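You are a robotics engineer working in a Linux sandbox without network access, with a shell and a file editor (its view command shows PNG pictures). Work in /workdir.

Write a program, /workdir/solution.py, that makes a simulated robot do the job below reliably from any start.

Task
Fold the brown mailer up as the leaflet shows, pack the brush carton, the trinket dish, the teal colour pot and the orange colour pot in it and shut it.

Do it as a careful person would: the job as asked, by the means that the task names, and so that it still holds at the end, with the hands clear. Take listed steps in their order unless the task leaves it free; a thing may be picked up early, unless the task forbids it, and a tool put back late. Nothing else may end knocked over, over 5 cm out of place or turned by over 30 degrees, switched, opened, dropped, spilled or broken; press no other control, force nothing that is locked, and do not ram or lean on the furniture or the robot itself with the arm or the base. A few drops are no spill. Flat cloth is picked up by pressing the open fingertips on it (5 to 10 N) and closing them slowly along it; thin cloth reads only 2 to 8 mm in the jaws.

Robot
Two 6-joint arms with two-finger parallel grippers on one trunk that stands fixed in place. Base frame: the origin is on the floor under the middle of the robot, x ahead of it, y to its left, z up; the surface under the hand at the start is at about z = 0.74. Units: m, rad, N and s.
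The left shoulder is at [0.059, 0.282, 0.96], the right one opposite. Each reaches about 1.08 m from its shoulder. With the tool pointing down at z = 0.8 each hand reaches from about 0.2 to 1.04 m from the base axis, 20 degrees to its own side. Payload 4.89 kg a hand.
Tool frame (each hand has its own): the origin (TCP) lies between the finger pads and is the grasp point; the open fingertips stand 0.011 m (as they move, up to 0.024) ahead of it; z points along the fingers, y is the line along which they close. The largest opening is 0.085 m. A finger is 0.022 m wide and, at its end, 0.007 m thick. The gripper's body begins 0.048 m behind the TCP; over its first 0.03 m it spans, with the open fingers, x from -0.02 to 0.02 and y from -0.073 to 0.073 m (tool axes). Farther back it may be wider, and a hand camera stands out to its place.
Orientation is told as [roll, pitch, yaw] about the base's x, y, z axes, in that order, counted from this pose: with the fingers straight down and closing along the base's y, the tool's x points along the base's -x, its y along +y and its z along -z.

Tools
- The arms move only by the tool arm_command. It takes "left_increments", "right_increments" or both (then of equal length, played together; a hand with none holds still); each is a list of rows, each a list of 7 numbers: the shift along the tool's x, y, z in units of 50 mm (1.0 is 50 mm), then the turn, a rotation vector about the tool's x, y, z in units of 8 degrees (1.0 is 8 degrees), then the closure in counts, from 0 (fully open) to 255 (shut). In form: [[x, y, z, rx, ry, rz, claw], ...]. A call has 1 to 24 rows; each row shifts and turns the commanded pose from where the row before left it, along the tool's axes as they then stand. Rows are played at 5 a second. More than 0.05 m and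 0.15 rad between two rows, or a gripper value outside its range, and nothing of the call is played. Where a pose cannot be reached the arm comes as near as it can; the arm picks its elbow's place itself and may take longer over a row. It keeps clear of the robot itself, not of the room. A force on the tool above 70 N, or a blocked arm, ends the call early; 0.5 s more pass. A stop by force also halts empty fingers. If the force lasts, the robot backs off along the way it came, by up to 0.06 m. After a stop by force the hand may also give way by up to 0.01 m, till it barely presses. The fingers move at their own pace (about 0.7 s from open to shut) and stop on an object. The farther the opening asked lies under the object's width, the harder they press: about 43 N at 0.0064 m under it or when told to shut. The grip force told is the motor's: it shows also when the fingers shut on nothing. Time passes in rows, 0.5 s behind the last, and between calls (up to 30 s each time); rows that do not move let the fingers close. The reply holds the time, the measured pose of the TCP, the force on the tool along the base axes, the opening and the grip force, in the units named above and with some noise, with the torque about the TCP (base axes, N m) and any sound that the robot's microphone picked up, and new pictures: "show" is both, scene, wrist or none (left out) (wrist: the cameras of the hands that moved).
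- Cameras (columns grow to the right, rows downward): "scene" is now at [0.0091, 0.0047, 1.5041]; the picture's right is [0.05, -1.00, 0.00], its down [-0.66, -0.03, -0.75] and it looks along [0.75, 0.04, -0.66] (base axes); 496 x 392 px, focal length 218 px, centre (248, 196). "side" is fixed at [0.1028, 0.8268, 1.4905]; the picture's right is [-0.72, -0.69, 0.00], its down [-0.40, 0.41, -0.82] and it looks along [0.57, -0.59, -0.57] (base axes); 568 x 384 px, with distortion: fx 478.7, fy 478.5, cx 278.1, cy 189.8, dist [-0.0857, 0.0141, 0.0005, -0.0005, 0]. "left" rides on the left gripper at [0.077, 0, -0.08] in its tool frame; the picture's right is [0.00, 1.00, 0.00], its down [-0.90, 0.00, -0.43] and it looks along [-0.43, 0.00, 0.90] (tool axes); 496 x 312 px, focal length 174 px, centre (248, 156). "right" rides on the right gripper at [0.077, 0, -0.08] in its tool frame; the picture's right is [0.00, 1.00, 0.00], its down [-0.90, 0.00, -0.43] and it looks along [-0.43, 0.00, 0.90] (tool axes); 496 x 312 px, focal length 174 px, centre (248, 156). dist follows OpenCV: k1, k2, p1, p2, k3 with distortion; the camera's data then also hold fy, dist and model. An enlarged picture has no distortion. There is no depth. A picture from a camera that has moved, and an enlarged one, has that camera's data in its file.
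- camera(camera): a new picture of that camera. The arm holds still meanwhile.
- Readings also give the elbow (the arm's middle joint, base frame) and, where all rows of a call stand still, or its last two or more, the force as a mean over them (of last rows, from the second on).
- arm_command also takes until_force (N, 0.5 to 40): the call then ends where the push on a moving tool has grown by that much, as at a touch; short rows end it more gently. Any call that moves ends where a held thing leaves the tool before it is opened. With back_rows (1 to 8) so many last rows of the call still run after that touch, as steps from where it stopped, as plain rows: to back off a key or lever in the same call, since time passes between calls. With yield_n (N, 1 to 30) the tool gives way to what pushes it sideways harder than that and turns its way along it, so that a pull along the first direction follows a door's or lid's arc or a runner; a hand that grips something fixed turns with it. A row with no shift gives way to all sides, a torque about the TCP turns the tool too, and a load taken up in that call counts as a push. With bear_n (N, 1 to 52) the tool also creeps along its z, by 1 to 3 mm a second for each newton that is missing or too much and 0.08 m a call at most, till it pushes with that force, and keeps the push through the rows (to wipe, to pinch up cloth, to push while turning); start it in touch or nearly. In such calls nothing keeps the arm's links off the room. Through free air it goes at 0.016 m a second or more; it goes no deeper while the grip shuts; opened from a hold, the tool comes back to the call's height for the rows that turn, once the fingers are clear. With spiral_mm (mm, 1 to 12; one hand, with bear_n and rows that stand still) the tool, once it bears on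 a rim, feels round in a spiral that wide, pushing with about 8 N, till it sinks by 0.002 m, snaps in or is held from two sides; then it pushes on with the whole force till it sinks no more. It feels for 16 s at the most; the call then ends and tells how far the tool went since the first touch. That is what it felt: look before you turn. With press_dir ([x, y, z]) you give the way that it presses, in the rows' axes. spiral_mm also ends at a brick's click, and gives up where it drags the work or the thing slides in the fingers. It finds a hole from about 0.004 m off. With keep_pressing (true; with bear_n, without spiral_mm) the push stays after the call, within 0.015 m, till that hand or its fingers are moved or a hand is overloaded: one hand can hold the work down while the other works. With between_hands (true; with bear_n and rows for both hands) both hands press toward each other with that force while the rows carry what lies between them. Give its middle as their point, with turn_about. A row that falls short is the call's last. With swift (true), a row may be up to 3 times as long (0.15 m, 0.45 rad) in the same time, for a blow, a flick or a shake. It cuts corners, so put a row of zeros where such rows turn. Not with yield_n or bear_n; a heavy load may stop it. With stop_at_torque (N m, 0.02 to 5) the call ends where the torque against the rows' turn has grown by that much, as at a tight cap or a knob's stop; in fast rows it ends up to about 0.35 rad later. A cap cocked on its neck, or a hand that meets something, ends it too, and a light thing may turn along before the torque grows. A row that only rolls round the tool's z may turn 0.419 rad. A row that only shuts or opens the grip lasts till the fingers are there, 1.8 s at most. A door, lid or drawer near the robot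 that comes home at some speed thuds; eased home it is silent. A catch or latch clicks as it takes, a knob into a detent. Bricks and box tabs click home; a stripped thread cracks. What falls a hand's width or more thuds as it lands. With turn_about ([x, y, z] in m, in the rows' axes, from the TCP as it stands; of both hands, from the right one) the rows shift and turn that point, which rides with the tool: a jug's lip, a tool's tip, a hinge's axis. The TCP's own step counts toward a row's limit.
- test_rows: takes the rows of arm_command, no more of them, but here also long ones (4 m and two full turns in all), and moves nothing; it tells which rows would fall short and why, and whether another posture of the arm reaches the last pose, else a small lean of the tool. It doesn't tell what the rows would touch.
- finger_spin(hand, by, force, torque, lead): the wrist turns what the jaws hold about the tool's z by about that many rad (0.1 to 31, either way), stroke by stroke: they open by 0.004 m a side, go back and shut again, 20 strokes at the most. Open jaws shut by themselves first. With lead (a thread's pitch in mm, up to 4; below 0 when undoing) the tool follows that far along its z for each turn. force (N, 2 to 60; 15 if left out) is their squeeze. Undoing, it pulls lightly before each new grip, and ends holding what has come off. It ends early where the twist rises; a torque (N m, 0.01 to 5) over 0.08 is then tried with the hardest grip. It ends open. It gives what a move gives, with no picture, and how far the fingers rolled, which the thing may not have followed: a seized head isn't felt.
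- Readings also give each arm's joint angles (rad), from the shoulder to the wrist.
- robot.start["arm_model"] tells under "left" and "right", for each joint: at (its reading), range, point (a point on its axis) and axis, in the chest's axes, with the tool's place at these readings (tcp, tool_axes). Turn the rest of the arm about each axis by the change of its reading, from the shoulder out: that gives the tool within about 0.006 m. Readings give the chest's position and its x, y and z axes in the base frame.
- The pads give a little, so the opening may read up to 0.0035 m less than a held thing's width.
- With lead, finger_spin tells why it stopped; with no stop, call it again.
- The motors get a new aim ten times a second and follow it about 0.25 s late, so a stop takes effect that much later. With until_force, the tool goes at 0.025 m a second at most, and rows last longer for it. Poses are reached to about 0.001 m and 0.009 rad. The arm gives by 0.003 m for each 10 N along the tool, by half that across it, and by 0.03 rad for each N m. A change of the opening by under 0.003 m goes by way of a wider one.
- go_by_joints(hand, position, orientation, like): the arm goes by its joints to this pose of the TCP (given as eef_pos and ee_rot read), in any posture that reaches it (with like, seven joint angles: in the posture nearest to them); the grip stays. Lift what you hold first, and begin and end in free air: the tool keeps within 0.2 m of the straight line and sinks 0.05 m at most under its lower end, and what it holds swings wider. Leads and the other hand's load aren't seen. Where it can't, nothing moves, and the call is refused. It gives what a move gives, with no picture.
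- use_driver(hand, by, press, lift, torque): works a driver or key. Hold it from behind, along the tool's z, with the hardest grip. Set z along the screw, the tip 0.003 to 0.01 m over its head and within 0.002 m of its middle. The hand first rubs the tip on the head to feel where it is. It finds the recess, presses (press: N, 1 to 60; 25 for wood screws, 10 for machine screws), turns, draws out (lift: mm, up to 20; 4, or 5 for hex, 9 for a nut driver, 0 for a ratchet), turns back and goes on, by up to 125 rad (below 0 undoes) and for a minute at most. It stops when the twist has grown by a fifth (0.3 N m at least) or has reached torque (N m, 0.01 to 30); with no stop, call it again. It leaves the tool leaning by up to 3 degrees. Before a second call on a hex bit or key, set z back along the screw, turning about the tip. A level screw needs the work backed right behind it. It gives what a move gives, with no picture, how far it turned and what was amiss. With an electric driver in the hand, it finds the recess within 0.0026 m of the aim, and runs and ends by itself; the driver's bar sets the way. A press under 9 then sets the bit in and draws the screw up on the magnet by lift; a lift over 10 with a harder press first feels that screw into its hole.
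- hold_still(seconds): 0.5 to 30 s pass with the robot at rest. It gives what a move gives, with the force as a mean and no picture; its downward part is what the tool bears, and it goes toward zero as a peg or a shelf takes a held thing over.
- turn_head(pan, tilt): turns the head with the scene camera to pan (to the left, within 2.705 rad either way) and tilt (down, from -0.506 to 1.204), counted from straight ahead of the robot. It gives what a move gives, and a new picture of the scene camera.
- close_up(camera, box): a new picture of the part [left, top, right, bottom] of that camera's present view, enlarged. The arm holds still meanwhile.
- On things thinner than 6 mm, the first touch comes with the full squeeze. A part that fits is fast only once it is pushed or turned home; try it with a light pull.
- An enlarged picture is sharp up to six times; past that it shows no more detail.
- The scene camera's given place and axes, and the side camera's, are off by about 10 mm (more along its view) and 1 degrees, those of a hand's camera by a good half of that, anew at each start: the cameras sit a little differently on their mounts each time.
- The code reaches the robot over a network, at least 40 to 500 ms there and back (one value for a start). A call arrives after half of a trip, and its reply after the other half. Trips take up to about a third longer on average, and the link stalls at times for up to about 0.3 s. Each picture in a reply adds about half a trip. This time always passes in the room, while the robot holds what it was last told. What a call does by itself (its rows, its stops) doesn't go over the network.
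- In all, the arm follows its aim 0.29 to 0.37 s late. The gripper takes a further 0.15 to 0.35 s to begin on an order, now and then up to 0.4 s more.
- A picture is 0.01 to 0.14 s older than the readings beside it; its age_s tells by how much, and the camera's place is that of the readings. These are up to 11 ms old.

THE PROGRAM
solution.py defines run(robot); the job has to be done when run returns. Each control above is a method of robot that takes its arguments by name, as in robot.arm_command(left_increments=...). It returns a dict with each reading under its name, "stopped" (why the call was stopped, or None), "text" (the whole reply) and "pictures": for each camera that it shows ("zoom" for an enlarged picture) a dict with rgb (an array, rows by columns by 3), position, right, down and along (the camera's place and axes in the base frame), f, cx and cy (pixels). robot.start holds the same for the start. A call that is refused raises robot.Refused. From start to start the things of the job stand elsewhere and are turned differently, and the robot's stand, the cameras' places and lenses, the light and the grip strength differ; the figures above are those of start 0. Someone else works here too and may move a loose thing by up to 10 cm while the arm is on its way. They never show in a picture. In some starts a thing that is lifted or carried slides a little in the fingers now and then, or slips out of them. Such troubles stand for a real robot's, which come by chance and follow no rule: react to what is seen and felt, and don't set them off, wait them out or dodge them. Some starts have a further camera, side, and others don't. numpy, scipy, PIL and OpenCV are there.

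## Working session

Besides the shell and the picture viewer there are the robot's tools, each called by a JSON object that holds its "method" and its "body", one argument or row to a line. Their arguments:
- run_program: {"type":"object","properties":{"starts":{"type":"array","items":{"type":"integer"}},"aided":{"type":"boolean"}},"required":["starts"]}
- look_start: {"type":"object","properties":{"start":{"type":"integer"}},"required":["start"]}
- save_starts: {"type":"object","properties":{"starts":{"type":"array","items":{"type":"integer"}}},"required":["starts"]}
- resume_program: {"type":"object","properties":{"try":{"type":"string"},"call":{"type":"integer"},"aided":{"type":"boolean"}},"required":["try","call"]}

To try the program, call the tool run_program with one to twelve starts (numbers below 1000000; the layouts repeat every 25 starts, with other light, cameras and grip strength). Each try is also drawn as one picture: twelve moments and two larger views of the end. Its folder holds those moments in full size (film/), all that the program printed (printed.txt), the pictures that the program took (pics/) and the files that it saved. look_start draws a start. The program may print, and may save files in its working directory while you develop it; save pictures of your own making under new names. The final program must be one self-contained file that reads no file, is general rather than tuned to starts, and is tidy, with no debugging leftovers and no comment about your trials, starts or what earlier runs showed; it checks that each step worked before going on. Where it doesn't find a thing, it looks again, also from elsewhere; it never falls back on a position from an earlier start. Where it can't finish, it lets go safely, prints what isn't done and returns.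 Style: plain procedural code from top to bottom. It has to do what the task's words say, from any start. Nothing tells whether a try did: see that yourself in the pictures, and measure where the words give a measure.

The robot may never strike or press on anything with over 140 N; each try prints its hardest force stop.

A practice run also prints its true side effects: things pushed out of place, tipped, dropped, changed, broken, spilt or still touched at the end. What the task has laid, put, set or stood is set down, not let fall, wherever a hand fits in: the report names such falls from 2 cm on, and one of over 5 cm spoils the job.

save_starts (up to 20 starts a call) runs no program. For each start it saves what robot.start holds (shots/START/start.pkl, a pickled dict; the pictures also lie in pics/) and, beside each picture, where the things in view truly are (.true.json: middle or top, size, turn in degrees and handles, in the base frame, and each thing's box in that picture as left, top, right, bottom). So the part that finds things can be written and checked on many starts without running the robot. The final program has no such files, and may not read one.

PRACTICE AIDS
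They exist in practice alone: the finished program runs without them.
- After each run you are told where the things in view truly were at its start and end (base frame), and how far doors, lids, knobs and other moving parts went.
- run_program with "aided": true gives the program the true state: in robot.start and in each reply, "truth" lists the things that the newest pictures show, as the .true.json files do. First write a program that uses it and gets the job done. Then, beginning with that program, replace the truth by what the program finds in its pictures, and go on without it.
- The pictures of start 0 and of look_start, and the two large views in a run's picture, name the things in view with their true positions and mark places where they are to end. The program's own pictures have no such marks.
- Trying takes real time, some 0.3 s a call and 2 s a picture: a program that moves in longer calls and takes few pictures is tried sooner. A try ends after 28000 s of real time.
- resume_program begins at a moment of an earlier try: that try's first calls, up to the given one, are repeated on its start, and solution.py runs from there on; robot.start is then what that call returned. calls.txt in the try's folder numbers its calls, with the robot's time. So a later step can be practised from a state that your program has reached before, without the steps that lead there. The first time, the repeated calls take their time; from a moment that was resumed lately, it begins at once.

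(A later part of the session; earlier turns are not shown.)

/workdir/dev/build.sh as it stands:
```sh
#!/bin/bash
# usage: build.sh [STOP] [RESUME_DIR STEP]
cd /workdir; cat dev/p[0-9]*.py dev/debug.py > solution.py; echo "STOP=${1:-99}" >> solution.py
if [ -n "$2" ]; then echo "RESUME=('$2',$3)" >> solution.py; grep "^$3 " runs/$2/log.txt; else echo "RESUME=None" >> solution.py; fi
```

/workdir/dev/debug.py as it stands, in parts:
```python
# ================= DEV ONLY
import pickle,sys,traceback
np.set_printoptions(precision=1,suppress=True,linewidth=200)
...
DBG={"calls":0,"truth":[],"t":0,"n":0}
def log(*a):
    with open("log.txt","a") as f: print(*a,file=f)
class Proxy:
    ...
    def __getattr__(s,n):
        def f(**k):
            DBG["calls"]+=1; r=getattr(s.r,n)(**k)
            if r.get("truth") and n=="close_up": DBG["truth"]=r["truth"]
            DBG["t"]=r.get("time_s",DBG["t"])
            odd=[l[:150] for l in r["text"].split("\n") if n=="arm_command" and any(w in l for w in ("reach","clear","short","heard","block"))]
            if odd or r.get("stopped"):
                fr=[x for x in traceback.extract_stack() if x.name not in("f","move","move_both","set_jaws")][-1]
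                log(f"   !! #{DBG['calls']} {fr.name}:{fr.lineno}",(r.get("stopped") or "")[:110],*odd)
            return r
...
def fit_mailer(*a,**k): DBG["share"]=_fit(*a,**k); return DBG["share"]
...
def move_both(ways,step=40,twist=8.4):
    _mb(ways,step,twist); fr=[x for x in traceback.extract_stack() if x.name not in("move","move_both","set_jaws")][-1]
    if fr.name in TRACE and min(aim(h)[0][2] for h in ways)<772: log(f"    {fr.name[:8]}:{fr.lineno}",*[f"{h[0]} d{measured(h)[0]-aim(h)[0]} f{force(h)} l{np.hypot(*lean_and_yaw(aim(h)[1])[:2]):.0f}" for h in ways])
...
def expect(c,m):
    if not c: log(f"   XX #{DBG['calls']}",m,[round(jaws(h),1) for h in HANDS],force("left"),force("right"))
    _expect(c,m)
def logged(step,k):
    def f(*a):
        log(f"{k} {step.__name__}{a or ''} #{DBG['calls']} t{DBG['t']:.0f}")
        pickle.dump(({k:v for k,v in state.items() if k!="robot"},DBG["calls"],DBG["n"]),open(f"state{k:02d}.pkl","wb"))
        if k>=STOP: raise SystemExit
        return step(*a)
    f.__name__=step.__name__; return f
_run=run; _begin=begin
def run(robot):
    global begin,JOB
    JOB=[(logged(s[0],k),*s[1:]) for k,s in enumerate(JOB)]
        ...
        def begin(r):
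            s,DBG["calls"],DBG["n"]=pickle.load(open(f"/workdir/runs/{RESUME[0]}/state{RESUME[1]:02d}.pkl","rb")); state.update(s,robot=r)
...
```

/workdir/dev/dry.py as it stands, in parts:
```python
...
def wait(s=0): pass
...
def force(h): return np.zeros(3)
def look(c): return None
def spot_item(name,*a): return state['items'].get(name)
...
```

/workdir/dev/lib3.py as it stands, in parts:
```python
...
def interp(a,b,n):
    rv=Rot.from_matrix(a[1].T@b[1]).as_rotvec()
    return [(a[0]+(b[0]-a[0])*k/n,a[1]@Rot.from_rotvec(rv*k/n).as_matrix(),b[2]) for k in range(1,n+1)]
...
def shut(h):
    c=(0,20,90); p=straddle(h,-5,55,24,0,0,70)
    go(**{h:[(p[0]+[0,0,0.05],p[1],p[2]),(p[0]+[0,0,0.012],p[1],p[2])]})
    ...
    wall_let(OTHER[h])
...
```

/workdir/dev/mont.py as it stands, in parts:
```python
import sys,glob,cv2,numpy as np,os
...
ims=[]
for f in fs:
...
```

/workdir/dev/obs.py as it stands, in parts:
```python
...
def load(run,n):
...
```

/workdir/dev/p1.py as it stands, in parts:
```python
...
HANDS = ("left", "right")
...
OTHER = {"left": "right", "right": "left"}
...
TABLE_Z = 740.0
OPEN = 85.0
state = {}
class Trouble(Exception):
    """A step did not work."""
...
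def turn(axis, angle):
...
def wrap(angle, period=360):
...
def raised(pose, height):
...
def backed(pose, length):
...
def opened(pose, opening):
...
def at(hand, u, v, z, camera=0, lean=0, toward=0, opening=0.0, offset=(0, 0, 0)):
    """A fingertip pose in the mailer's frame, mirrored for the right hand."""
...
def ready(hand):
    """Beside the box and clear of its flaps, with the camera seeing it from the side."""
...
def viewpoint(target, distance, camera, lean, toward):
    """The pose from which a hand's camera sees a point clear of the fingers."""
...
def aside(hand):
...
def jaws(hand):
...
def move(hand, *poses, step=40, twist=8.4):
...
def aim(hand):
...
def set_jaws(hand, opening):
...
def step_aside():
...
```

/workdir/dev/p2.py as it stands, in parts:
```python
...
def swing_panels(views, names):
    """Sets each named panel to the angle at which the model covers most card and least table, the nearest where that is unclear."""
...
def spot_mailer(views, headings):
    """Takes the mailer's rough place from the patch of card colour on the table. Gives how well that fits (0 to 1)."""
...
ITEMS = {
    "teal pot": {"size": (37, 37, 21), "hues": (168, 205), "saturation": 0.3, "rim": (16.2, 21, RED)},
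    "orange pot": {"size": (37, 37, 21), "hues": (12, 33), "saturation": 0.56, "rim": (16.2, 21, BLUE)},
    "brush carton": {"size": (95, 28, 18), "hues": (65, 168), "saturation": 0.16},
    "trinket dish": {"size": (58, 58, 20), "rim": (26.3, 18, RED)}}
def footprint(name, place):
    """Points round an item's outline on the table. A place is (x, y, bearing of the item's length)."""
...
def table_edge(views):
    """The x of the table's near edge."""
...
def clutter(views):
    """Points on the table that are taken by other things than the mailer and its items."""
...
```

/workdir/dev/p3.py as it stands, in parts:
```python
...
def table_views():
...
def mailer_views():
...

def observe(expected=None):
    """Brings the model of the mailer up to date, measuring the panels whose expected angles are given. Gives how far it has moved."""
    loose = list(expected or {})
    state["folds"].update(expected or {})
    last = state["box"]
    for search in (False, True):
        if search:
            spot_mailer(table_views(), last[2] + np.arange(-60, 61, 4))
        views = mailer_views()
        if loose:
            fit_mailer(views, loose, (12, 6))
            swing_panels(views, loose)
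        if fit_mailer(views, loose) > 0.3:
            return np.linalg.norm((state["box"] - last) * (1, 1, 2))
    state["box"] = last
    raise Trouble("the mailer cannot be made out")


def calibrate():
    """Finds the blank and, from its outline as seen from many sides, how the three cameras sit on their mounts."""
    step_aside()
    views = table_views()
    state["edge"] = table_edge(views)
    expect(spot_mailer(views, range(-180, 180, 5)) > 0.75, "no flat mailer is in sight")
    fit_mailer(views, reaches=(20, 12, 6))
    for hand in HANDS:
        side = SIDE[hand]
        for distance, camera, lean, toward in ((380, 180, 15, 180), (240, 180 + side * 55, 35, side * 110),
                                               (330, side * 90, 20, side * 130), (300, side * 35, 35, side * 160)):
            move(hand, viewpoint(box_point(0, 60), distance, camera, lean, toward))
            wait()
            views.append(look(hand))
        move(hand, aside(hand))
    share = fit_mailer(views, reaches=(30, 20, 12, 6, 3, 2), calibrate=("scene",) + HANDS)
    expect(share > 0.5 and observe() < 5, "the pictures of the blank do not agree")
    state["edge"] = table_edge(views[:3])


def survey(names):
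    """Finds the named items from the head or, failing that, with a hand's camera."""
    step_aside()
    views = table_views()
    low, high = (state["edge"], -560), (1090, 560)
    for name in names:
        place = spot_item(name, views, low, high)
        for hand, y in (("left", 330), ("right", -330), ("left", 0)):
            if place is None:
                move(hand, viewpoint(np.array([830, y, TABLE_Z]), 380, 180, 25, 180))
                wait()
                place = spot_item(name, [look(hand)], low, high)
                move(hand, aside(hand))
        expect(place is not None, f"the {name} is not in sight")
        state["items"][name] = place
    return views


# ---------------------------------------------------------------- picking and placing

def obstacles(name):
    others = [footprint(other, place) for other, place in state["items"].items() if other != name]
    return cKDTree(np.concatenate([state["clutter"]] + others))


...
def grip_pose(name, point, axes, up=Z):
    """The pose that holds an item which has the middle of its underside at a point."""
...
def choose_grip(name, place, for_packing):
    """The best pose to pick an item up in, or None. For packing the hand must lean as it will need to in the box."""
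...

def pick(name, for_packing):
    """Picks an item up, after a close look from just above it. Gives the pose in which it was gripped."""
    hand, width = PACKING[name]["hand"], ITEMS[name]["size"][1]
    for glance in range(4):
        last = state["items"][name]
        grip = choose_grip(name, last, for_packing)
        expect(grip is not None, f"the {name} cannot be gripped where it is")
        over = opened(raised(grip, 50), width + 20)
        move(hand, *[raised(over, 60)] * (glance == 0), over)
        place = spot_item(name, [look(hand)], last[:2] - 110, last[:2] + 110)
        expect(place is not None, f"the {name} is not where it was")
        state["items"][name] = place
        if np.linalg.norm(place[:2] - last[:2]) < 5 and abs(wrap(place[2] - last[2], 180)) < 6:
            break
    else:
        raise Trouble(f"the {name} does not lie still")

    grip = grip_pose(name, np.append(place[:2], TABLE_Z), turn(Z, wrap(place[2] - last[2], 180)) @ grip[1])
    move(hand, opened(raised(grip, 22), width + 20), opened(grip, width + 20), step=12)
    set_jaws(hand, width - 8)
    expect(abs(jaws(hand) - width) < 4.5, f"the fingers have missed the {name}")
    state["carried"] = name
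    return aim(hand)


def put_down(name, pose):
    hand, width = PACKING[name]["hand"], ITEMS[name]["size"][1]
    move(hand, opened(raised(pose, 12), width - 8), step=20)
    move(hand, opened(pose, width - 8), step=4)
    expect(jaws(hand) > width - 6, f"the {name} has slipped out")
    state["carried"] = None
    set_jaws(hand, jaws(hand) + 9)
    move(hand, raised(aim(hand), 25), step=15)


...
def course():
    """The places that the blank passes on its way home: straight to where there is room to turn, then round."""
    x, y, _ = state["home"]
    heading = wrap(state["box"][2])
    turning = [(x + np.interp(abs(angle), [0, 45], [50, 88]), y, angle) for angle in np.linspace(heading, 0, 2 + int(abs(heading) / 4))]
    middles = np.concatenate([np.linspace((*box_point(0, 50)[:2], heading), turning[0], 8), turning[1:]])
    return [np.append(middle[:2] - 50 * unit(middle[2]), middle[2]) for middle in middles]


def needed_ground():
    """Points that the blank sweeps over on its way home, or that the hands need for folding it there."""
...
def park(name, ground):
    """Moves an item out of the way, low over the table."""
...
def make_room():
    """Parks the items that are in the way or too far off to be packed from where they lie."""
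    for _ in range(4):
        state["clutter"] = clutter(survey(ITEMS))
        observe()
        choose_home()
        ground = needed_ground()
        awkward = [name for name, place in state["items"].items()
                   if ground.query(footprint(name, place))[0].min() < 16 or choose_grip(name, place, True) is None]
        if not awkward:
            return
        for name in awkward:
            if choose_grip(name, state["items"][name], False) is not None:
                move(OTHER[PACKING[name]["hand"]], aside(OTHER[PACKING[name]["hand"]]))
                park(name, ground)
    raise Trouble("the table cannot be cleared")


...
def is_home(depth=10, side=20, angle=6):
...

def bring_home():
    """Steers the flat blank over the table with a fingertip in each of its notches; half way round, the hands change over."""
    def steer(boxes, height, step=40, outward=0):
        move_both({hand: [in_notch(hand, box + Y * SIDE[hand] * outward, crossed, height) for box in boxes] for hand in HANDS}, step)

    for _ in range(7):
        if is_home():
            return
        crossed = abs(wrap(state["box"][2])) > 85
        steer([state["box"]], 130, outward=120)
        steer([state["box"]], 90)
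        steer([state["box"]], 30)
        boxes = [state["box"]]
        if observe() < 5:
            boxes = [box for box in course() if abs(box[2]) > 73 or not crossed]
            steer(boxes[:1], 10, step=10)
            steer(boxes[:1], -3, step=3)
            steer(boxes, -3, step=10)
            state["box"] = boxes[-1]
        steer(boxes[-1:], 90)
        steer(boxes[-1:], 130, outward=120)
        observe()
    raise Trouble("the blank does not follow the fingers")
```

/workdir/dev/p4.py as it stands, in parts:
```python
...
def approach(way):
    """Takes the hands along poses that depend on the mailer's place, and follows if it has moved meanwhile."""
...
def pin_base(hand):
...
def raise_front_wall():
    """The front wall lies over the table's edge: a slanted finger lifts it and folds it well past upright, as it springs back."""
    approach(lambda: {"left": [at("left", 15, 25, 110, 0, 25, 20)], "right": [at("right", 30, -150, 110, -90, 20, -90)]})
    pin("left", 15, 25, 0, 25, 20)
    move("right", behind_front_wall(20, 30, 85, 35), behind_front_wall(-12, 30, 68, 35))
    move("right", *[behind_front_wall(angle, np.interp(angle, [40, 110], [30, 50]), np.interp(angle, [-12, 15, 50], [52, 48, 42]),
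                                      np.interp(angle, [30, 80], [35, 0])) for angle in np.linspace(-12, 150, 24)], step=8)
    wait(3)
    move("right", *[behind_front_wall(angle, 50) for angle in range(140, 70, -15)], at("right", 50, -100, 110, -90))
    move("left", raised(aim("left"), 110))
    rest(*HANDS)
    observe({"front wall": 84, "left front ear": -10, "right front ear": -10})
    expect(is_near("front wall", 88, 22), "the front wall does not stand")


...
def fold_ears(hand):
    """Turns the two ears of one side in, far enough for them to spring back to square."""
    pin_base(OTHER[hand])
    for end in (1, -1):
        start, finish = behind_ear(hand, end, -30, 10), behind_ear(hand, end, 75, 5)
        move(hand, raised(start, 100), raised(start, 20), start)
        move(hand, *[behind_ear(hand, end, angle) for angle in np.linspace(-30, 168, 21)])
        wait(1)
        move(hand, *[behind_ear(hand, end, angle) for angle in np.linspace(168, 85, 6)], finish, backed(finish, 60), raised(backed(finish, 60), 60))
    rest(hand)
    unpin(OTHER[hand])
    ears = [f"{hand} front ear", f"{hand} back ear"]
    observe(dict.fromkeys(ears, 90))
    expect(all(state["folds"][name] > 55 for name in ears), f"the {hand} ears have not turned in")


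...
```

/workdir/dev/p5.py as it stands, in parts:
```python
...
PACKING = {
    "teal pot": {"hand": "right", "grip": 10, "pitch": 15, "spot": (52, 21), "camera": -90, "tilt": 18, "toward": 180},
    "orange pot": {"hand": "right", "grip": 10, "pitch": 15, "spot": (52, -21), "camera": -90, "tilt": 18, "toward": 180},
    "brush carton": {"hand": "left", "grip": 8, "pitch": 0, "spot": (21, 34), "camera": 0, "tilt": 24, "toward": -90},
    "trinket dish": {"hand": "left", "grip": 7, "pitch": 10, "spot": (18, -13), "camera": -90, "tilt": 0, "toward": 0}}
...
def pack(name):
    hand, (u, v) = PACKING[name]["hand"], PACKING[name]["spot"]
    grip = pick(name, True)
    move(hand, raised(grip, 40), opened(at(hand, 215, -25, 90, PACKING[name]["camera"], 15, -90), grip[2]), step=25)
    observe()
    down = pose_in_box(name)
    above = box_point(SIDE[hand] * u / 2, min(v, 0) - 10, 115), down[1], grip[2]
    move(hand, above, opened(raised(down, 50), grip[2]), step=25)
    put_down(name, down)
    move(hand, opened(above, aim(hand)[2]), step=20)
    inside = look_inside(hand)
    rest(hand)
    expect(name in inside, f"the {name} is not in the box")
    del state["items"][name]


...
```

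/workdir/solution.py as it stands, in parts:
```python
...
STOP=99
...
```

View /workdir/view/m.png

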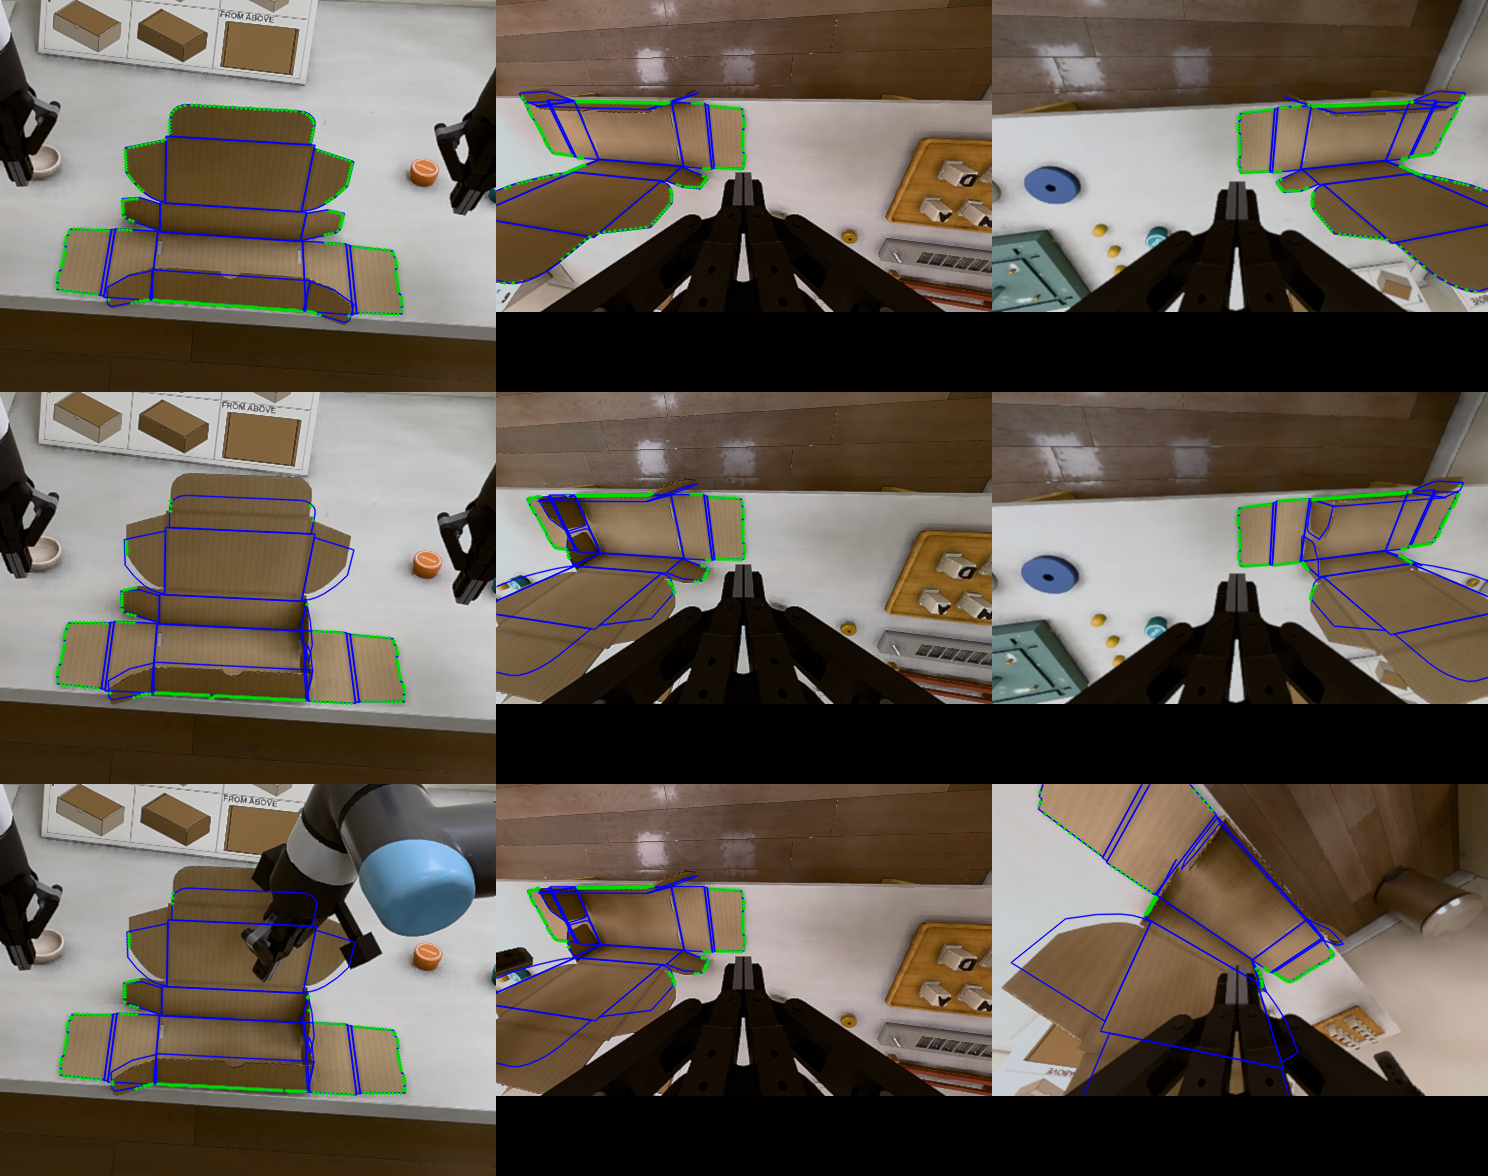

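```bash
cd /workdir/dev && python - <<'E'
s=open('p4.py').read()
s=s.replace("move(hand, raised(start, 100), raised(start, 20), start)","move(hand, raised(backed(start, 60), 60), backed(start, 60), start)")
s=s.replace("observe(dict.fromkeys(ears, 90))",'observe({"back wall": 85, "front wall": 85, **dict.fromkeys(ears, 90)})')
s=s.replace("np.linspace(-30, 168, 21)","np.linspace(-30, 166, 21)").replace("np.linspace(168, 85, 6)","np.linspace(166, 85, 6)")
open('p4.py','w').write(s)
s=open('p3.py').read()
s=s.replace('''    turning = [(x + np.interp(abs(angle), [0, 45], [50, 88]), y, angle) for angle in np.linspace(heading, 0, 2 + int(abs(heading) / 4))]
''','''    turning = [(x + np.interp(abs(angle), [0, 45], [50, 78]), np.interp(abs(angle), [20, 70], [y, 0]), angle)
               for angle in np.linspace(heading, 0, 2 + int(abs(heading) / 3))]
''')
s=s.replace('crossed = abs(wrap(state["box"][2])) > 85','crossed = abs(wrap(state["box"][2])) > 86').replace("abs(box[2]) > 73 or","abs(box[2]) > 76 or")
open('p3.py','w').write(s)
E
sed -i 's/^TRACE=.*/TRACE=()/' debug.py; ./build.sh 99 043_start0 5
```

```text
5 fold_ears('right',) #129 t215
```

{"method": "resume_program", "body": {
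  "try": "043_start0",
  "call": 129,
  "aided": true
}}

```text
start 0: the program ran to its end; ended at 464 s after 131 calls; force stops 0; side effects: none; picture: runs/044_start0/film.png
truly, at the start (base frame, m): brown mailer middle [0.752, 0.048, 0.741], turned -94.0 degrees; brush carton middle [0.725, 0.344, 0.749], turned -128.0 degrees; brown mailer inside top [0.756, 0.048, 0.742], turned -94.0 degrees; trinket dish middle [0.946, 0.316, 0.75], turned -110.0 degrees; colour pot middle [0.817, -0.344, 0.75], turned -179.0 degrees; colour pot middle [0.821, -0.221, 0.75], turned -159.0 degrees; brown mailer left inner wall middle [0.764, 0.224, 0.741], turned to 0.0 degrees (shut 90.0, open 0.0); brown mailer left wall top middle [0.762, 0.195, 0.741], turned to 0.0 degrees (shut 90.0, open 0.0); brown mailer left front ear middle [0.679, 0.167, 0.741], turned to -0.0 degrees (shut 90.0, open 0.0); brown mailer left outer wall middle [0.76, 0.166, 0.741], turned to -0.0 degrees (shut 90.0, open 0.0); brass thumb nut middle [0.83, 0.415, 0.746], turned -90.0 degrees; brown mailer left back ear middle [0.841, 0.155, 0.741], turned to 0.0 degrees (shut 90.0, open 0.0); letter d block middle [0.68, 0.505, 0.76], turned 94.0 degrees; letter a block middle [0.74, 0.505, 0.76], turned -85.0 degrees; brown mailer right inner wall middle [0.739, -0.128, 0.741], turned to 0.0 degrees (shut 90.0, open 0.0); brown mailer right wall top middle [0.741, -0.099, 0.741], turned to 0.0 degrees (shut 90.0, open 0.0)
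truly, at the end (base frame, m): brown mailer middle [0.663, 0.002, 0.741], turned -88.0 degrees; brush carton middle [0.725, 0.344, 0.749], turned -128.0 degrees; brown mailer inside top [0.667, 0.002, 0.742], turned -88.0 degrees; trinket dish middle [0.946, 0.316, 0.75], turned -110.0 degrees; colour pot middle [0.856, -0.38, 0.75], turned -177.0 degrees; colour pot middle [0.844, -0.251, 0.75], turned -159.0 degrees; mould key middle [0.84, -0.418, 0.748], turned -90.0 degrees; mould key middle [0.785, -0.423, 0.748], turned -90.0 degrees; mould key middle [0.895, -0.424, 0.748], turned -90.0 degrees; mould key middle [0.95, -0.42, 0.748], turned -90.0 degrees; pouring collar middle [0.69, -0.45, 0.746], turned -90.0 degrees; brown mailer left lid wing middle [0.722, 0.107, 0.852], turned to 0.6 degrees (shut 90.0, open 0.0); brown mailer left wall top middle [0.66, 0.091, 0.795], turned to 89.0 degrees (shut 90.0, open 0.0); brown mailer left outer wall middle [0.66, 0.093, 0.768], turned to 89.5 degrees (shut 90.0, open 0.0); brown mailer left front ear middle [0.626, 0.089, 0.768], turned to 89.5 degrees (shut 90.0, open 0.0); brown mailer left inner wall middle [0.66, 0.088, 0.769], turned to 90.2 degrees (shut 90.0, open 0.0)
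truly, parts that move: brown mailer left inner wall turns from 90 (shut) to 0 (open) degrees: 0 at the start, 0 to 99.1 on the way, 90.2 at the end; brown mailer left wall top turns from 90 (shut) to 0 (open) degrees: 0 at the start, 0 to 101 on the way, 89 at the end; brown mailer left front ear turns from 90 (shut) to 0 (open) degrees: -0 at the start, -54.1 to 165.2 on the way, 89.5 at the end; brown mailer left outer wall turns from 90 (shut) to 0 (open) degrees: -0 at the start, -0.2 to 90.6 on the way, 89.5 at the end; brown mailer left back ear turns from 90 (shut) to 0 (open) degrees: 0 at the start, -45 to 164.4 on the way, 89.5 at the end; brown mailer right inner wall turns from 90 (shut) to 0 (open) degrees: 0 at the start, 0 to 106.5 on the way, 90.5 at the end; brown mailer right wall top turns from 90 (shut) to 0 (open) degrees: 0 at the start, 0 to 99.9 on the way, 88.7 at the end; brown mailer front wall turns from 90 (shut) to 0 (open) degrees: 0 at the start, 0 to 159.3 on the way, 86 at the end
TROUBLE the fingers have missed the teal pot
```

```bash
cd /workdir/runs; cut -c1-230 044_start0/log.txt
```

```text
5 fold_ears('right',) #129 t0
  o12 #133 approach s0.97 [659.1   1.4   0.7] e[-0.   0.3 -0.2] (fw 95) (lfe -27)
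  o13 #149 fold_ears s0.92 [661.4   1.3   2.2] e[ 0.4 -0.  -0.3] bw=83 fw=82 rfe=90/93 rbe=88 (rw 5) (lfe -27)
6 fold_ears('left',) #149 t253
  o14 #153 approach s0.89 [661.2   1.3   2.2] e[ 0.2 -0.2 -0.2] (rw 5) (fw 86)
  o15 #169 fold_ears s0.91 [661.9   1.6   2.3] e[0.5 0.3 0.1] bw=85 fw=79 lfe=90/92 lbe=90 (rw 5)
7 fold_side('left',) #169 t292
  o16 #173 approach s0.93 [661.7   1.5   2.3] e[ 0.6  0.1 -0.1] (rw 5) (fw 86)
  o17 #183 crease_side s0.86 [662.7   1.4   2.3] e[ 0.7  0.2 -0.1] liw=15 (fw 86) (rw 5)
   !! #196 close_side:1076 stopped in row 1 (left hand): the held thing left the tool; the commanded pose is now the measured one
   !! #197 close_side:1076 stopped in row 1 (left hand): the held thing left the tool; the commanded pose is now the measured one
   !! #205 lock_side:1090  heard: click, click
  o18 #213 fold_side s0.91 [663.    2.2   2.3] e[ 0.3 -0.1  0.1] low=89/90 bw=87 lid=-1 (rw 5)
8 fold_side('right',) #213 t374
  o19 #217 approach s0.77 [662.9   2.2   2.3] e[-0.1 -0.1 -0.1] (fw 86)
  o20 #227 crease_side s0.70 [664.    2.4   2.1] e[ 1.1  0.1 -0.3] riw=16 (fw 86)
   !! #238 close_side:1076 stopped in row 3 (right hand): the held thing left the tool; the commanded pose is now the measured one
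   !! #248 lock_side:1090  heard: click, click
  o21 #256 fold_side s0.86 [664.1   1.8   2.3] e[ 0.7 -0.2  0.1] row=90/90 bw=87 lid=-2 (rw 5)
9 pack('teal pot',) #256 t457
   XX #260 the fingers have missed the teal pot [0.1, 29.3] [-0.3  0.1  0. ] [-0. -0.  0.]
end 463.8
```

```bash
cd /workdir; tail -8 runs/044_start0/calls.txt; ls runs/044_start0/pics | tail -5; python dev/mont.py 044 2 1.3 $(ls runs/044_start0/pics | grep png | tail -2 | sed 's/.png//') film/11; python - <<'E'
import pickle
s=pickle.load(open('/workdir/runs/044_start0/state09.pkl','rb'))[0]; print(s['items'])
E
```

```text
253 456.7 s arm_command
254 456.9 s close_up
255 457.1 s camera
256 457.4 s camera
257 460.1 s arm_command
258 460.2 s camera
259 462.2 s arm_command
260 463.8 s arm_command
298_left.png
299_right.json
299_right.png
301_right.json
301_right.png
/workdir/runs/044_start0 3
{'teal pot': array([ 816.86264215, -343.677248  ,    0.        ]), 'orange pot': array([ 843.7187221, -250.4077424,    0.       ]), 'brush carton': array([725.34976706, 343.15594465,  51.58194733]), 'trinket dish': array([945.65, 315.4 ,   0.  ])}
```

View /workdir/view/m.png

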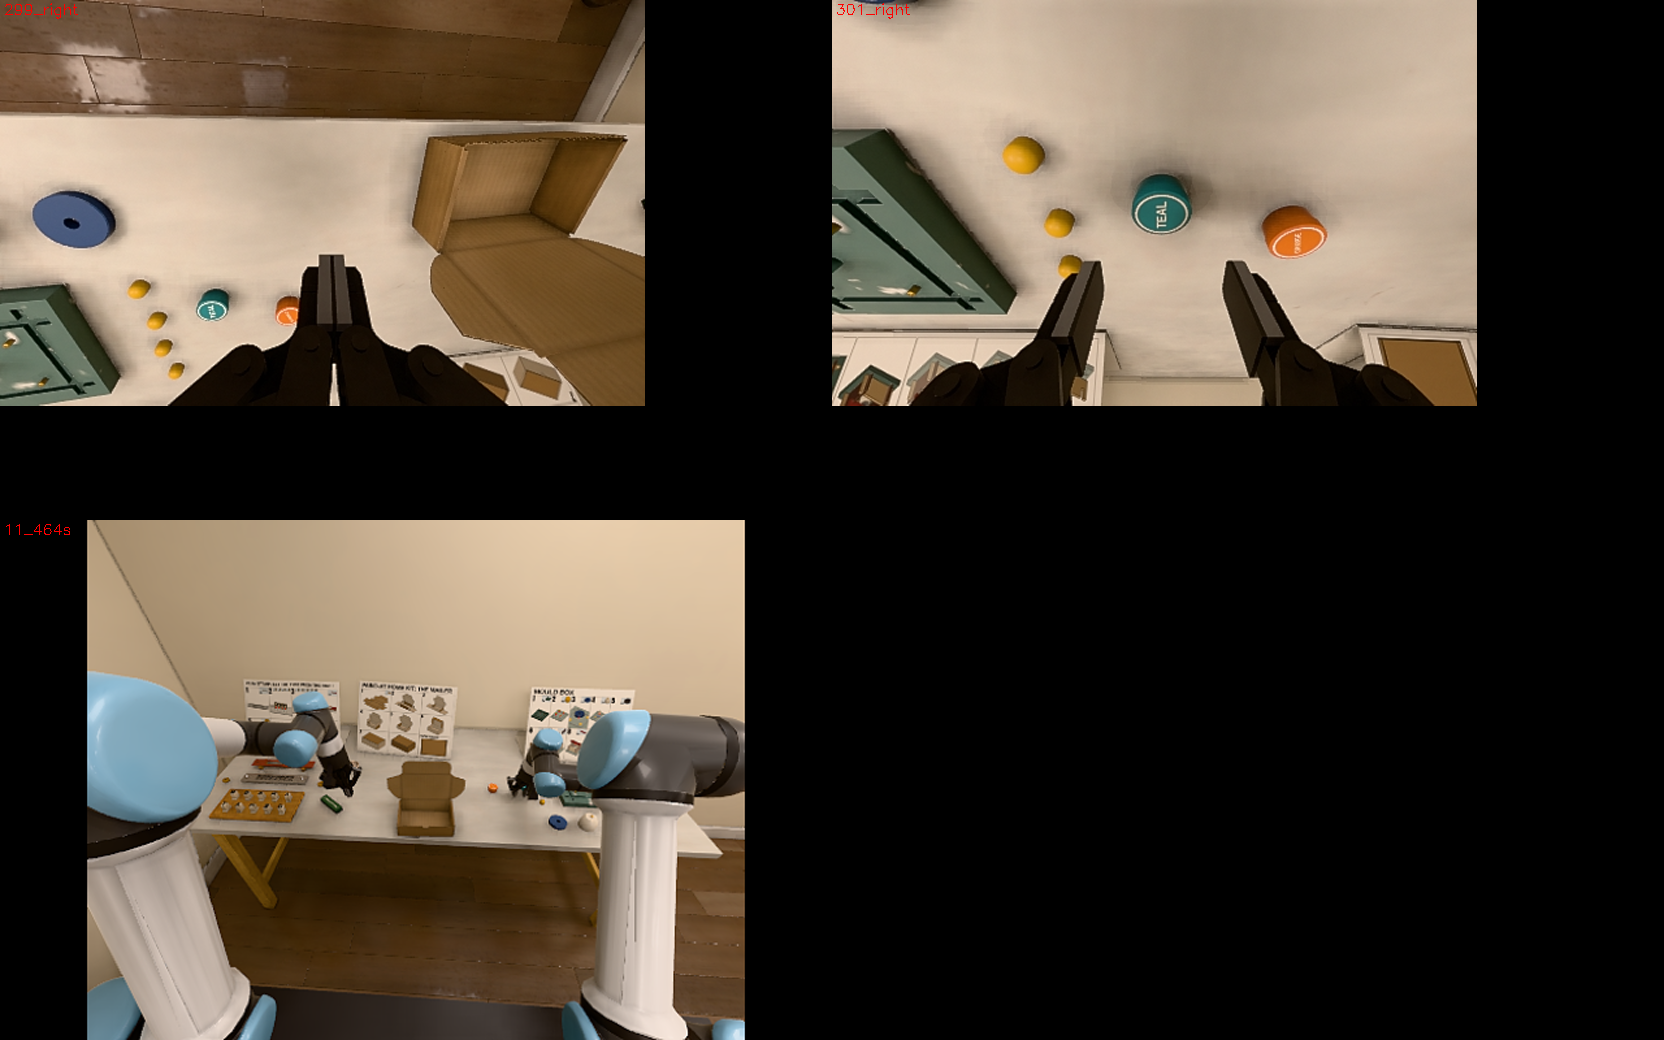

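```bash
cd /workdir/dev && python - <<'E'
s=open('p3.py').read()
a=s.index('def observe('); b=s.index('def calibrate(')
s=s[:a]+'''def observe(expected=None):
    """Brings the model of the mailer up to date, measuring the panels whose expected angles are given. Gives how far it has moved."""
    loose, last = list(expected or {}), state["box"]
    folds = {**state["folds"], **(expected or {})}
    fits = []
    for search in (False, True):
        state["box"], state["folds"] = last, dict(folds)
        if search:
            spot_mailer(table_views(), last[2] + np.arange(-60, 61, 4))
        views = mailer_views()
        if loose:
            fit_mailer(views, loose, (12, 6))
            swing_panels(views, loose)
        fits.append((fit_mailer(views, loose), state["box"], state["folds"]))
        if fits[0][0] > 0.6:
            break
    share, *found = max(fits, key=lambda fit: fit[0])
    state["box"], state["folds"] = found if share > 0.4 else (last, folds)
    expect(share > 0.4, "the mailer cannot be made out")
    return np.linalg.norm((*(state["box"] - last)[:2], 2 * wrap(state["box"][2] - last[2])))


def search_table():
    """Pictures of the table: from the head and then, for as long as more are asked for, from the hands."""
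    step_aside()
    yield table_views()
    for hand, y in (("left", 0), ("left", 330), ("right", -330), ("right", 0)):
        move(hand, viewpoint(np.array([830, y, TABLE_Z]), 420, 180, 25, 180))
        wait()
        view = look(hand)
        move(hand, aside(hand))
        yield [view]


'''+s[b:]
a=s.index('def survey('); b=s.index('# ---------------------------------------------------------------- picking')
s=s[:a]+'''def survey(names):
    missing = set(names)
    for views in search_table():
        places = {name: spot_item(name, views, (state["edge"], -560), (1090, 560)) for name in missing}
        state["items"].update({name: place for name, place in places.items() if place is not None})
        missing = {name for name, place in places.items() if place is None}
        if not missing:
            return
    raise Trouble("not in sight: " + ", ".join(missing))


'''+s[b:]
s=s.replace('''    step_aside()
    views = table_views()
    state["edge"] = table_edge(views)
    expect(spot_mailer(views, range(-180, 180, 5)) > 0.75, "no flat mailer is in sight")
    fit_mailer(views, reaches=(20, 12, 6))
''','''    step_aside()
    state["mounts"] = {camera: np.zeros(6) for camera in state["mounts"]}
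    views = table_views()
    state["edge"] = table_edge(views)
    expect(spot_mailer(views, range(-180, 180, 5)) > 0.75
           or any(spot_mailer(others, range(-180, 180, 5)) > 0.75 for others in search_table()), "no flat mailer is in sight")
    fit_mailer(views, reaches=(20, 12, 6))
''')
s=s.replace('''        state["clutter"] = clutter(survey(ITEMS))
        observe()
''','''        survey(ITEMS)
        observe()
        state["clutter"] = clutter(table_views())
''')
a=s.index('def pick('); b=s.index('def put_down(')
s=s[:a]+'''def pick(name, for_packing):
    """Picks an item up, after a close look from just above it. Gives the pose in which it was gripped."""
    hand, width = PACKING[name]["hand"], ITEMS[name]["size"][1]
    for glance in range(6):
        last = state["items"][name]
        grip = choose_grip(name, last, for_packing)
        expect(grip is not None, f"the {name} cannot be gripped where it is")
        over = opened(raised(grip, 50), width + 20)
        move(hand, *[raised(over, 60)] * (glance == 0), over)
        place = spot_item(name, [look(hand)], last[:2] - 110, last[:2] + 110)
        expect(place is not None, f"the {name} is not where it was")
        state["items"][name] = place
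        twist = wrap(place[2] - last[2], 180)
        if np.linalg.norm(place[:2] - last[:2]) > 5 or abs(twist) > 6:
            continue

        grip = opened(grip_pose(name, np.append(place[:2], TABLE_Z), turn(Z, twist) @ grip[1]), width + 20)
        move(hand, raised(grip, 22), grip, step=12)
        if force(hand)[2] < 6:
            set_jaws(hand, width - 8)
            if abs(jaws(hand) - width) < 4.5:
                state["carried"] = name, aim(hand)
                return aim(hand)
            set_jaws(hand, width + 20)
        move(hand, raised(grip, 50))
    raise Trouble(f"the fingers keep missing the {name}")


'''+s[b:]
s=s.replace('''    others = [footprint(other, place) for other, place in state["items"].items() if other != name]
    return cKDTree(np.concatenate([state["clutter"]] + others))''','''    others = [footprint(other, place) for other, place in state["items"].items() if other != name]
    return cKDTree(np.concatenate([state["clutter"]] + others))''')
open('p3.py','w').write(s)

s=open('p4.py').read()
s=s.replace('''    approach(lambda: {"left": [at("left", 15, 25, 110, 0, 25, 20)], "right": [at("right", 30, -150, 110, -90, 20, -90)]})
''','''    bring_home()
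    approach(lambda: {"left": [at("left", 15, 25, 110, 0, 25, 20)], "right": [at("right", 30, -150, 110, -90, 20, -90)]})
    expect(is_home(12, 25, 7), "the blank has been moved")
''')
s=s.replace('''    pin_base(OTHER[hand])
    for end in (1, -1):
        start''','''    ears = {f"{hand} back ear": 1, f"{hand} front ear": -1}
    pin_base(OTHER[hand])
    for end in ears.values():
        start''').replace('''    ears = [f"{hand} front ear", f"{hand} back ear"]
''','')
open('p4.py','w').write(s)

s=open('p5.py').read()
a=s.index('JOB = [')
s=s[:a]+'''def let_go():
    """Brings the hands clear after a mishap. An item that is still held goes back to where it was picked up."""
    wait()
    if state["carried"]:
        (name, grip), state["carried"] = state["carried"], None
        hand = PACKING[name]["hand"]
        if jaws(hand) > grip[2] + 3:
            move(hand, raised(aim(hand), 80), opened(ready(hand), grip[2]), raised(grip, 60), step=25)
            put_down(name, grip)
    for hand in sorted(HANDS, key=lambda hand: -aim(hand)[0][2]):
        if jaws(hand) > aim(hand)[2] + 1:
            set_jaws(hand, min(jaws(hand) + 22, OPEN))
        if aim(hand)[0][2] < TABLE_Z + 160:
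            move(hand, backed(aim(hand), 60), step=15)
            move(hand, raised(aim(hand), max(0, TABLE_Z + 190 - aim(hand)[0][2])))
    move_both({hand: [opened(aside(hand), aim(hand)[2])] for hand in HANDS})


def attempt(step, *arguments):
    """Does one step of the job, again if need be. Gives whether it has worked."""
    for _ in range(4):
        try:
            step(*arguments)
            return True
        except (Trouble, state["robot"].Refused) as trouble:
            print(f"{step.__name__}: {trouble}")
        for _ in range(3):
            try:
                let_go()
                break
            except (Trouble, state["robot"].Refused) as trouble:
                print(f"let_go: {trouble}")
    return False


JOB = [(calibrate,), (make_room,), (bring_home,), (raise_front_wall,), (fold_back_wall,),
       (fold_ears, "right"), (fold_ears, "left"), (fold_side, "left"), (fold_side, "right"), *[(pack, name) for name in PACKING],
       (fold_wing, "left"), (fold_wing, "right"), (fold_tuck_flap,), (shut_lid,), (press_lid,), (step_aside,)]


def run(robot):
    begin(robot)
    for done, task in enumerate(JOB):
        if not attempt(*task):
            print("Not done:", "; ".join(" ".join([step.__name__, *arguments]).replace("_", " ") for step, *arguments in JOB[done:]))
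            return
    print("The mailer is folded, packed and shut.")
'''
s=s.replace('''    grip = pick(name, True)
''','''    survey([name])
    if choose_grip(name, state["items"][name], True) is None:
        park(name, needed_ground())
    grip = pick(name, True)
''')
open('p5.py','w').write(s)
s=open('debug.py').read()
s=s.replace('''        if k>=STOP: raise SystemExit
        return step(*a)''','''        if k>=STOP: raise SystemExit
        try: return step(*a)
        except Trouble as t:
            log("   TT",t); DBG["fails"]=DBG.get("fails",0)+1
            if DBG["fails"]>MAXFAIL: print("TROUBLE",t); raise SystemExit
            raise''').replace('''        pickle.dump(({k:v for k,v in state.items() if k!="robot"},DBG["calls"],DBG["n"]),open(f"state{k:02d}.pkl","wb"))''','''        pickle.dump(({k:v for k,v in state.items() if k!="robot"},DBG["calls"],DBG["n"]),open(f"state{k:02d}.pkl" if not os.path.exists(f"state{k:02d}.pkl") else f"state{k:02d}r.pkl","wb"))''').replace("import pickle,sys,traceback","import pickle,sys,traceback,os\nMAXFAIL=2")
s=s.replace('''            if odd or r.get("stopped"):''','''            if (odd or r.get("stopped")) and not (r.get("stopped") and "held thing" in r["stopped"] and not state["carried"] and "close_side" in [x.name for x in traceback.extract_stack()]):''')
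open('debug.py','w').write(s)
E
./build.sh 99 044_start0 9
```

```text
9 pack('teal pot',) #256 t457
```

{"method": "resume_program", "body": {
  "try": "044_start0",
  "call": 256,
  "aided": true
}}

```text
start 0: the program ran to its end; ended at 768 s after 187 calls; force stops 0; side effects: none; picture: runs/045_start0/film.png
truly, at the start (base frame, m): brown mailer middle [0.752, 0.048, 0.741], turned -94.0 degrees; brush carton middle [0.725, 0.344, 0.749], turned -128.0 degrees; brown mailer inside top [0.756, 0.048, 0.742], turned -94.0 degrees; trinket dish middle [0.946, 0.316, 0.75], turned -110.0 degrees; colour pot middle [0.817, -0.344, 0.75], turned -179.0 degrees; colour pot middle [0.821, -0.221, 0.75], turned -159.0 degrees; brown mailer left inner wall middle [0.764, 0.224, 0.741], turned to 0.0 degrees (shut 90.0, open 0.0); brown mailer left wall top middle [0.762, 0.195, 0.741], turned to 0.0 degrees (shut 90.0, open 0.0); brown mailer left front ear middle [0.679, 0.167, 0.741], turned to -0.0 degrees (shut 90.0, open 0.0); brown mailer left outer wall middle [0.76, 0.166, 0.741], turned to -0.0 degrees (shut 90.0, open 0.0); brass thumb nut middle [0.83, 0.415, 0.746], turned -90.0 degrees; brown mailer left back ear middle [0.841, 0.155, 0.741], turned to 0.0 degrees (shut 90.0, open 0.0); letter d block middle [0.68, 0.505, 0.76], turned 94.0 degrees; letter a block middle [0.74, 0.505, 0.76], turned -85.0 degrees; brown mailer right inner wall middle [0.739, -0.128, 0.741], turned to 0.0 degrees (shut 90.0, open 0.0); brown mailer right wall top middle [0.741, -0.099, 0.741], turned to 0.0 degrees (shut 90.0, open 0.0)
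truly, at the end (base frame, m): brown mailer middle [0.665, 0.003, 0.741], turned -87.0 degrees; brush carton middle [0.697, 0.022, 0.751], turned 93.0 degrees; brown mailer inside top [0.669, 0.004, 0.742], turned -87.0 degrees; trinket dish middle [0.653, 0.018, 0.752], turned -107.0 degrees; colour pot middle [0.689, -0.046, 0.752], turned -92.0 degrees; letter d block middle [0.68, 0.505, 0.76], turned 94.0 degrees; pouring collar middle [0.69, -0.45, 0.746], turned -90.0 degrees; plaster cup model middle [0.685, -0.545, 0.766], turned -90.0 degrees; letter e block middle [0.68, 0.555, 0.76], turned -93.0 degrees; letter h block middle [0.68, 0.605, 0.76], turned -87.0 degrees; letter a block middle [0.74, 0.505, 0.76], turned -85.0 degrees; letter m block middle [0.74, 0.555, 0.76], turned -92.0 degrees; type tray middle [0.71, 0.605, 0.745], turned -90.0 degrees; foot ring middle [0.69, -0.63, 0.745], turned -90.0 degrees; letter a block middle [0.68, 0.655, 0.76], turned -94.0 degrees; letter k block middle [0.74, 0.605, 0.76], turned -86.0 degrees
truly, parts that move: brown mailer left inner wall turns from 90 (shut) to 0 (open) degrees: 0 at the start, 0 to 99.1 on the way, 90.2 at the end; brown mailer left wall top turns from 90 (shut) to 0 (open) degrees: 0 at the start, 0 to 101 on the way, 89 at the end; brown mailer left front ear turns from 90 (shut) to 0 (open) degrees: -0 at the start, -27 to 165.2 on the way, 89.5 at the end; brown mailer left outer wall turns from 90 (shut) to 0 (open) degrees: -0 at the start, -0.2 to 90.6 on the way, 89.5 at the end; brown mailer left back ear turns from 90 (shut) to 0 (open) degrees: 0 at the start, -21.2 to 164.4 on the way, 89.5 at the end; brown mailer right inner wall turns from 90 (shut) to 0 (open) degrees: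 0 at the start, 0 to 106.5 on the way, 90.6 at the end; brown mailer right wall top turns from 90 (shut) to 0 (open) degrees: 0 at the start, 0 to 99.9 on the way, 88.7 at the end; brown mailer left lid wing turns from 90 (shut) to 0 (open) degrees: 0.7 at the start, 0.6 to 168.6 on the way, 97.1 at the end
pack: what the hand held has slipped out
The mailer is folded, packed and shut.
```

```bash
cd /workdir/runs; cut -c1-230 045_start0/log.txt
```

```text
9 pack('teal pot',) #256 t0
   !! #273 pack:1163 stopped in row 16 (right hand): the held thing left the tool; the commanded pose is now the measured one
   XX #273 what the hand held has slipped out [0.0, 29.1] [0.  0.3 1. ] [-0.2  0.5 -0.9]
   TT what the hand held has slipped out
9 pack('teal pot',) #277 t492
  o22 #289 pack s0.89 [664.1   1.8   2.5] e[ 1.  -0.1  0.3] (rw 5) (fw 86)
10 pack('orange pot',) #299 t523
  o23 #311 pack s0.91 [664.    2.1   2.3] e[0.8 0.2 0.1] (rw 5) (fw 86)
11 pack('brush carton',) #321 t556
  o24 #333 pack s0.88 [664.1   2.2   2.3] e[1.1 0.1 0.3] (fw 86)
12 pack('trinket dish',) #344 t593
  o25 #356 pack s0.86 [663.9   2.2   2.4] e[0.8 0.1 0.4] (fw 86)
13 fold_wing('left',) #366 t628
  o26 #370 approach s0.81 [663.9   2.3   2.3] e[0.8 0.3 0.1] (rw 5) (fw 86)
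  o27 #382 fold_wing s0.84 [664.1   1.3   1.6] e[0.4 0.3 0.1] lw=103/97 lid=-4 (rw 5)
14 fold_wing('right',) #382 t657
  o28 #386 approach s0.77 [664.1   1.    1.7] e[ 0.4 -0.2  0.2] (lw 97) (fw 86) (rw 5)
  o29 #398 fold_wing s0.83 [665.4   2.5   2.7] e[ 0.7 -0.2 -0.1] rw=95/94 lid=-4 (lw 97)
15 fold_tuck_flap #398 t687
  o30 #402 approach s0.77 [665.3   2.1   2.9] e[ 0.4 -0.6 -0.1] (lw 97) (fw 86)
16 shut_lid #411 t712
  o31 #431 shut_lid s0.90 [665.6   3.4   3.3] e[ 0.9  0.1 -0. ] lid=79 (lw 97)
17 press_lid #431 t748
  o32 #435 approach s0.73 [665.6   3.3   3.4] e[0.6 0.3 0.4] (fw 86) (lw 97)
  o33 #442 press_lid s0.86 [666.    3.4   3.4] e[1.3 0.  0.1] lid=89 (lw 97)
18 step_aside #442 t764
end 768.1
```

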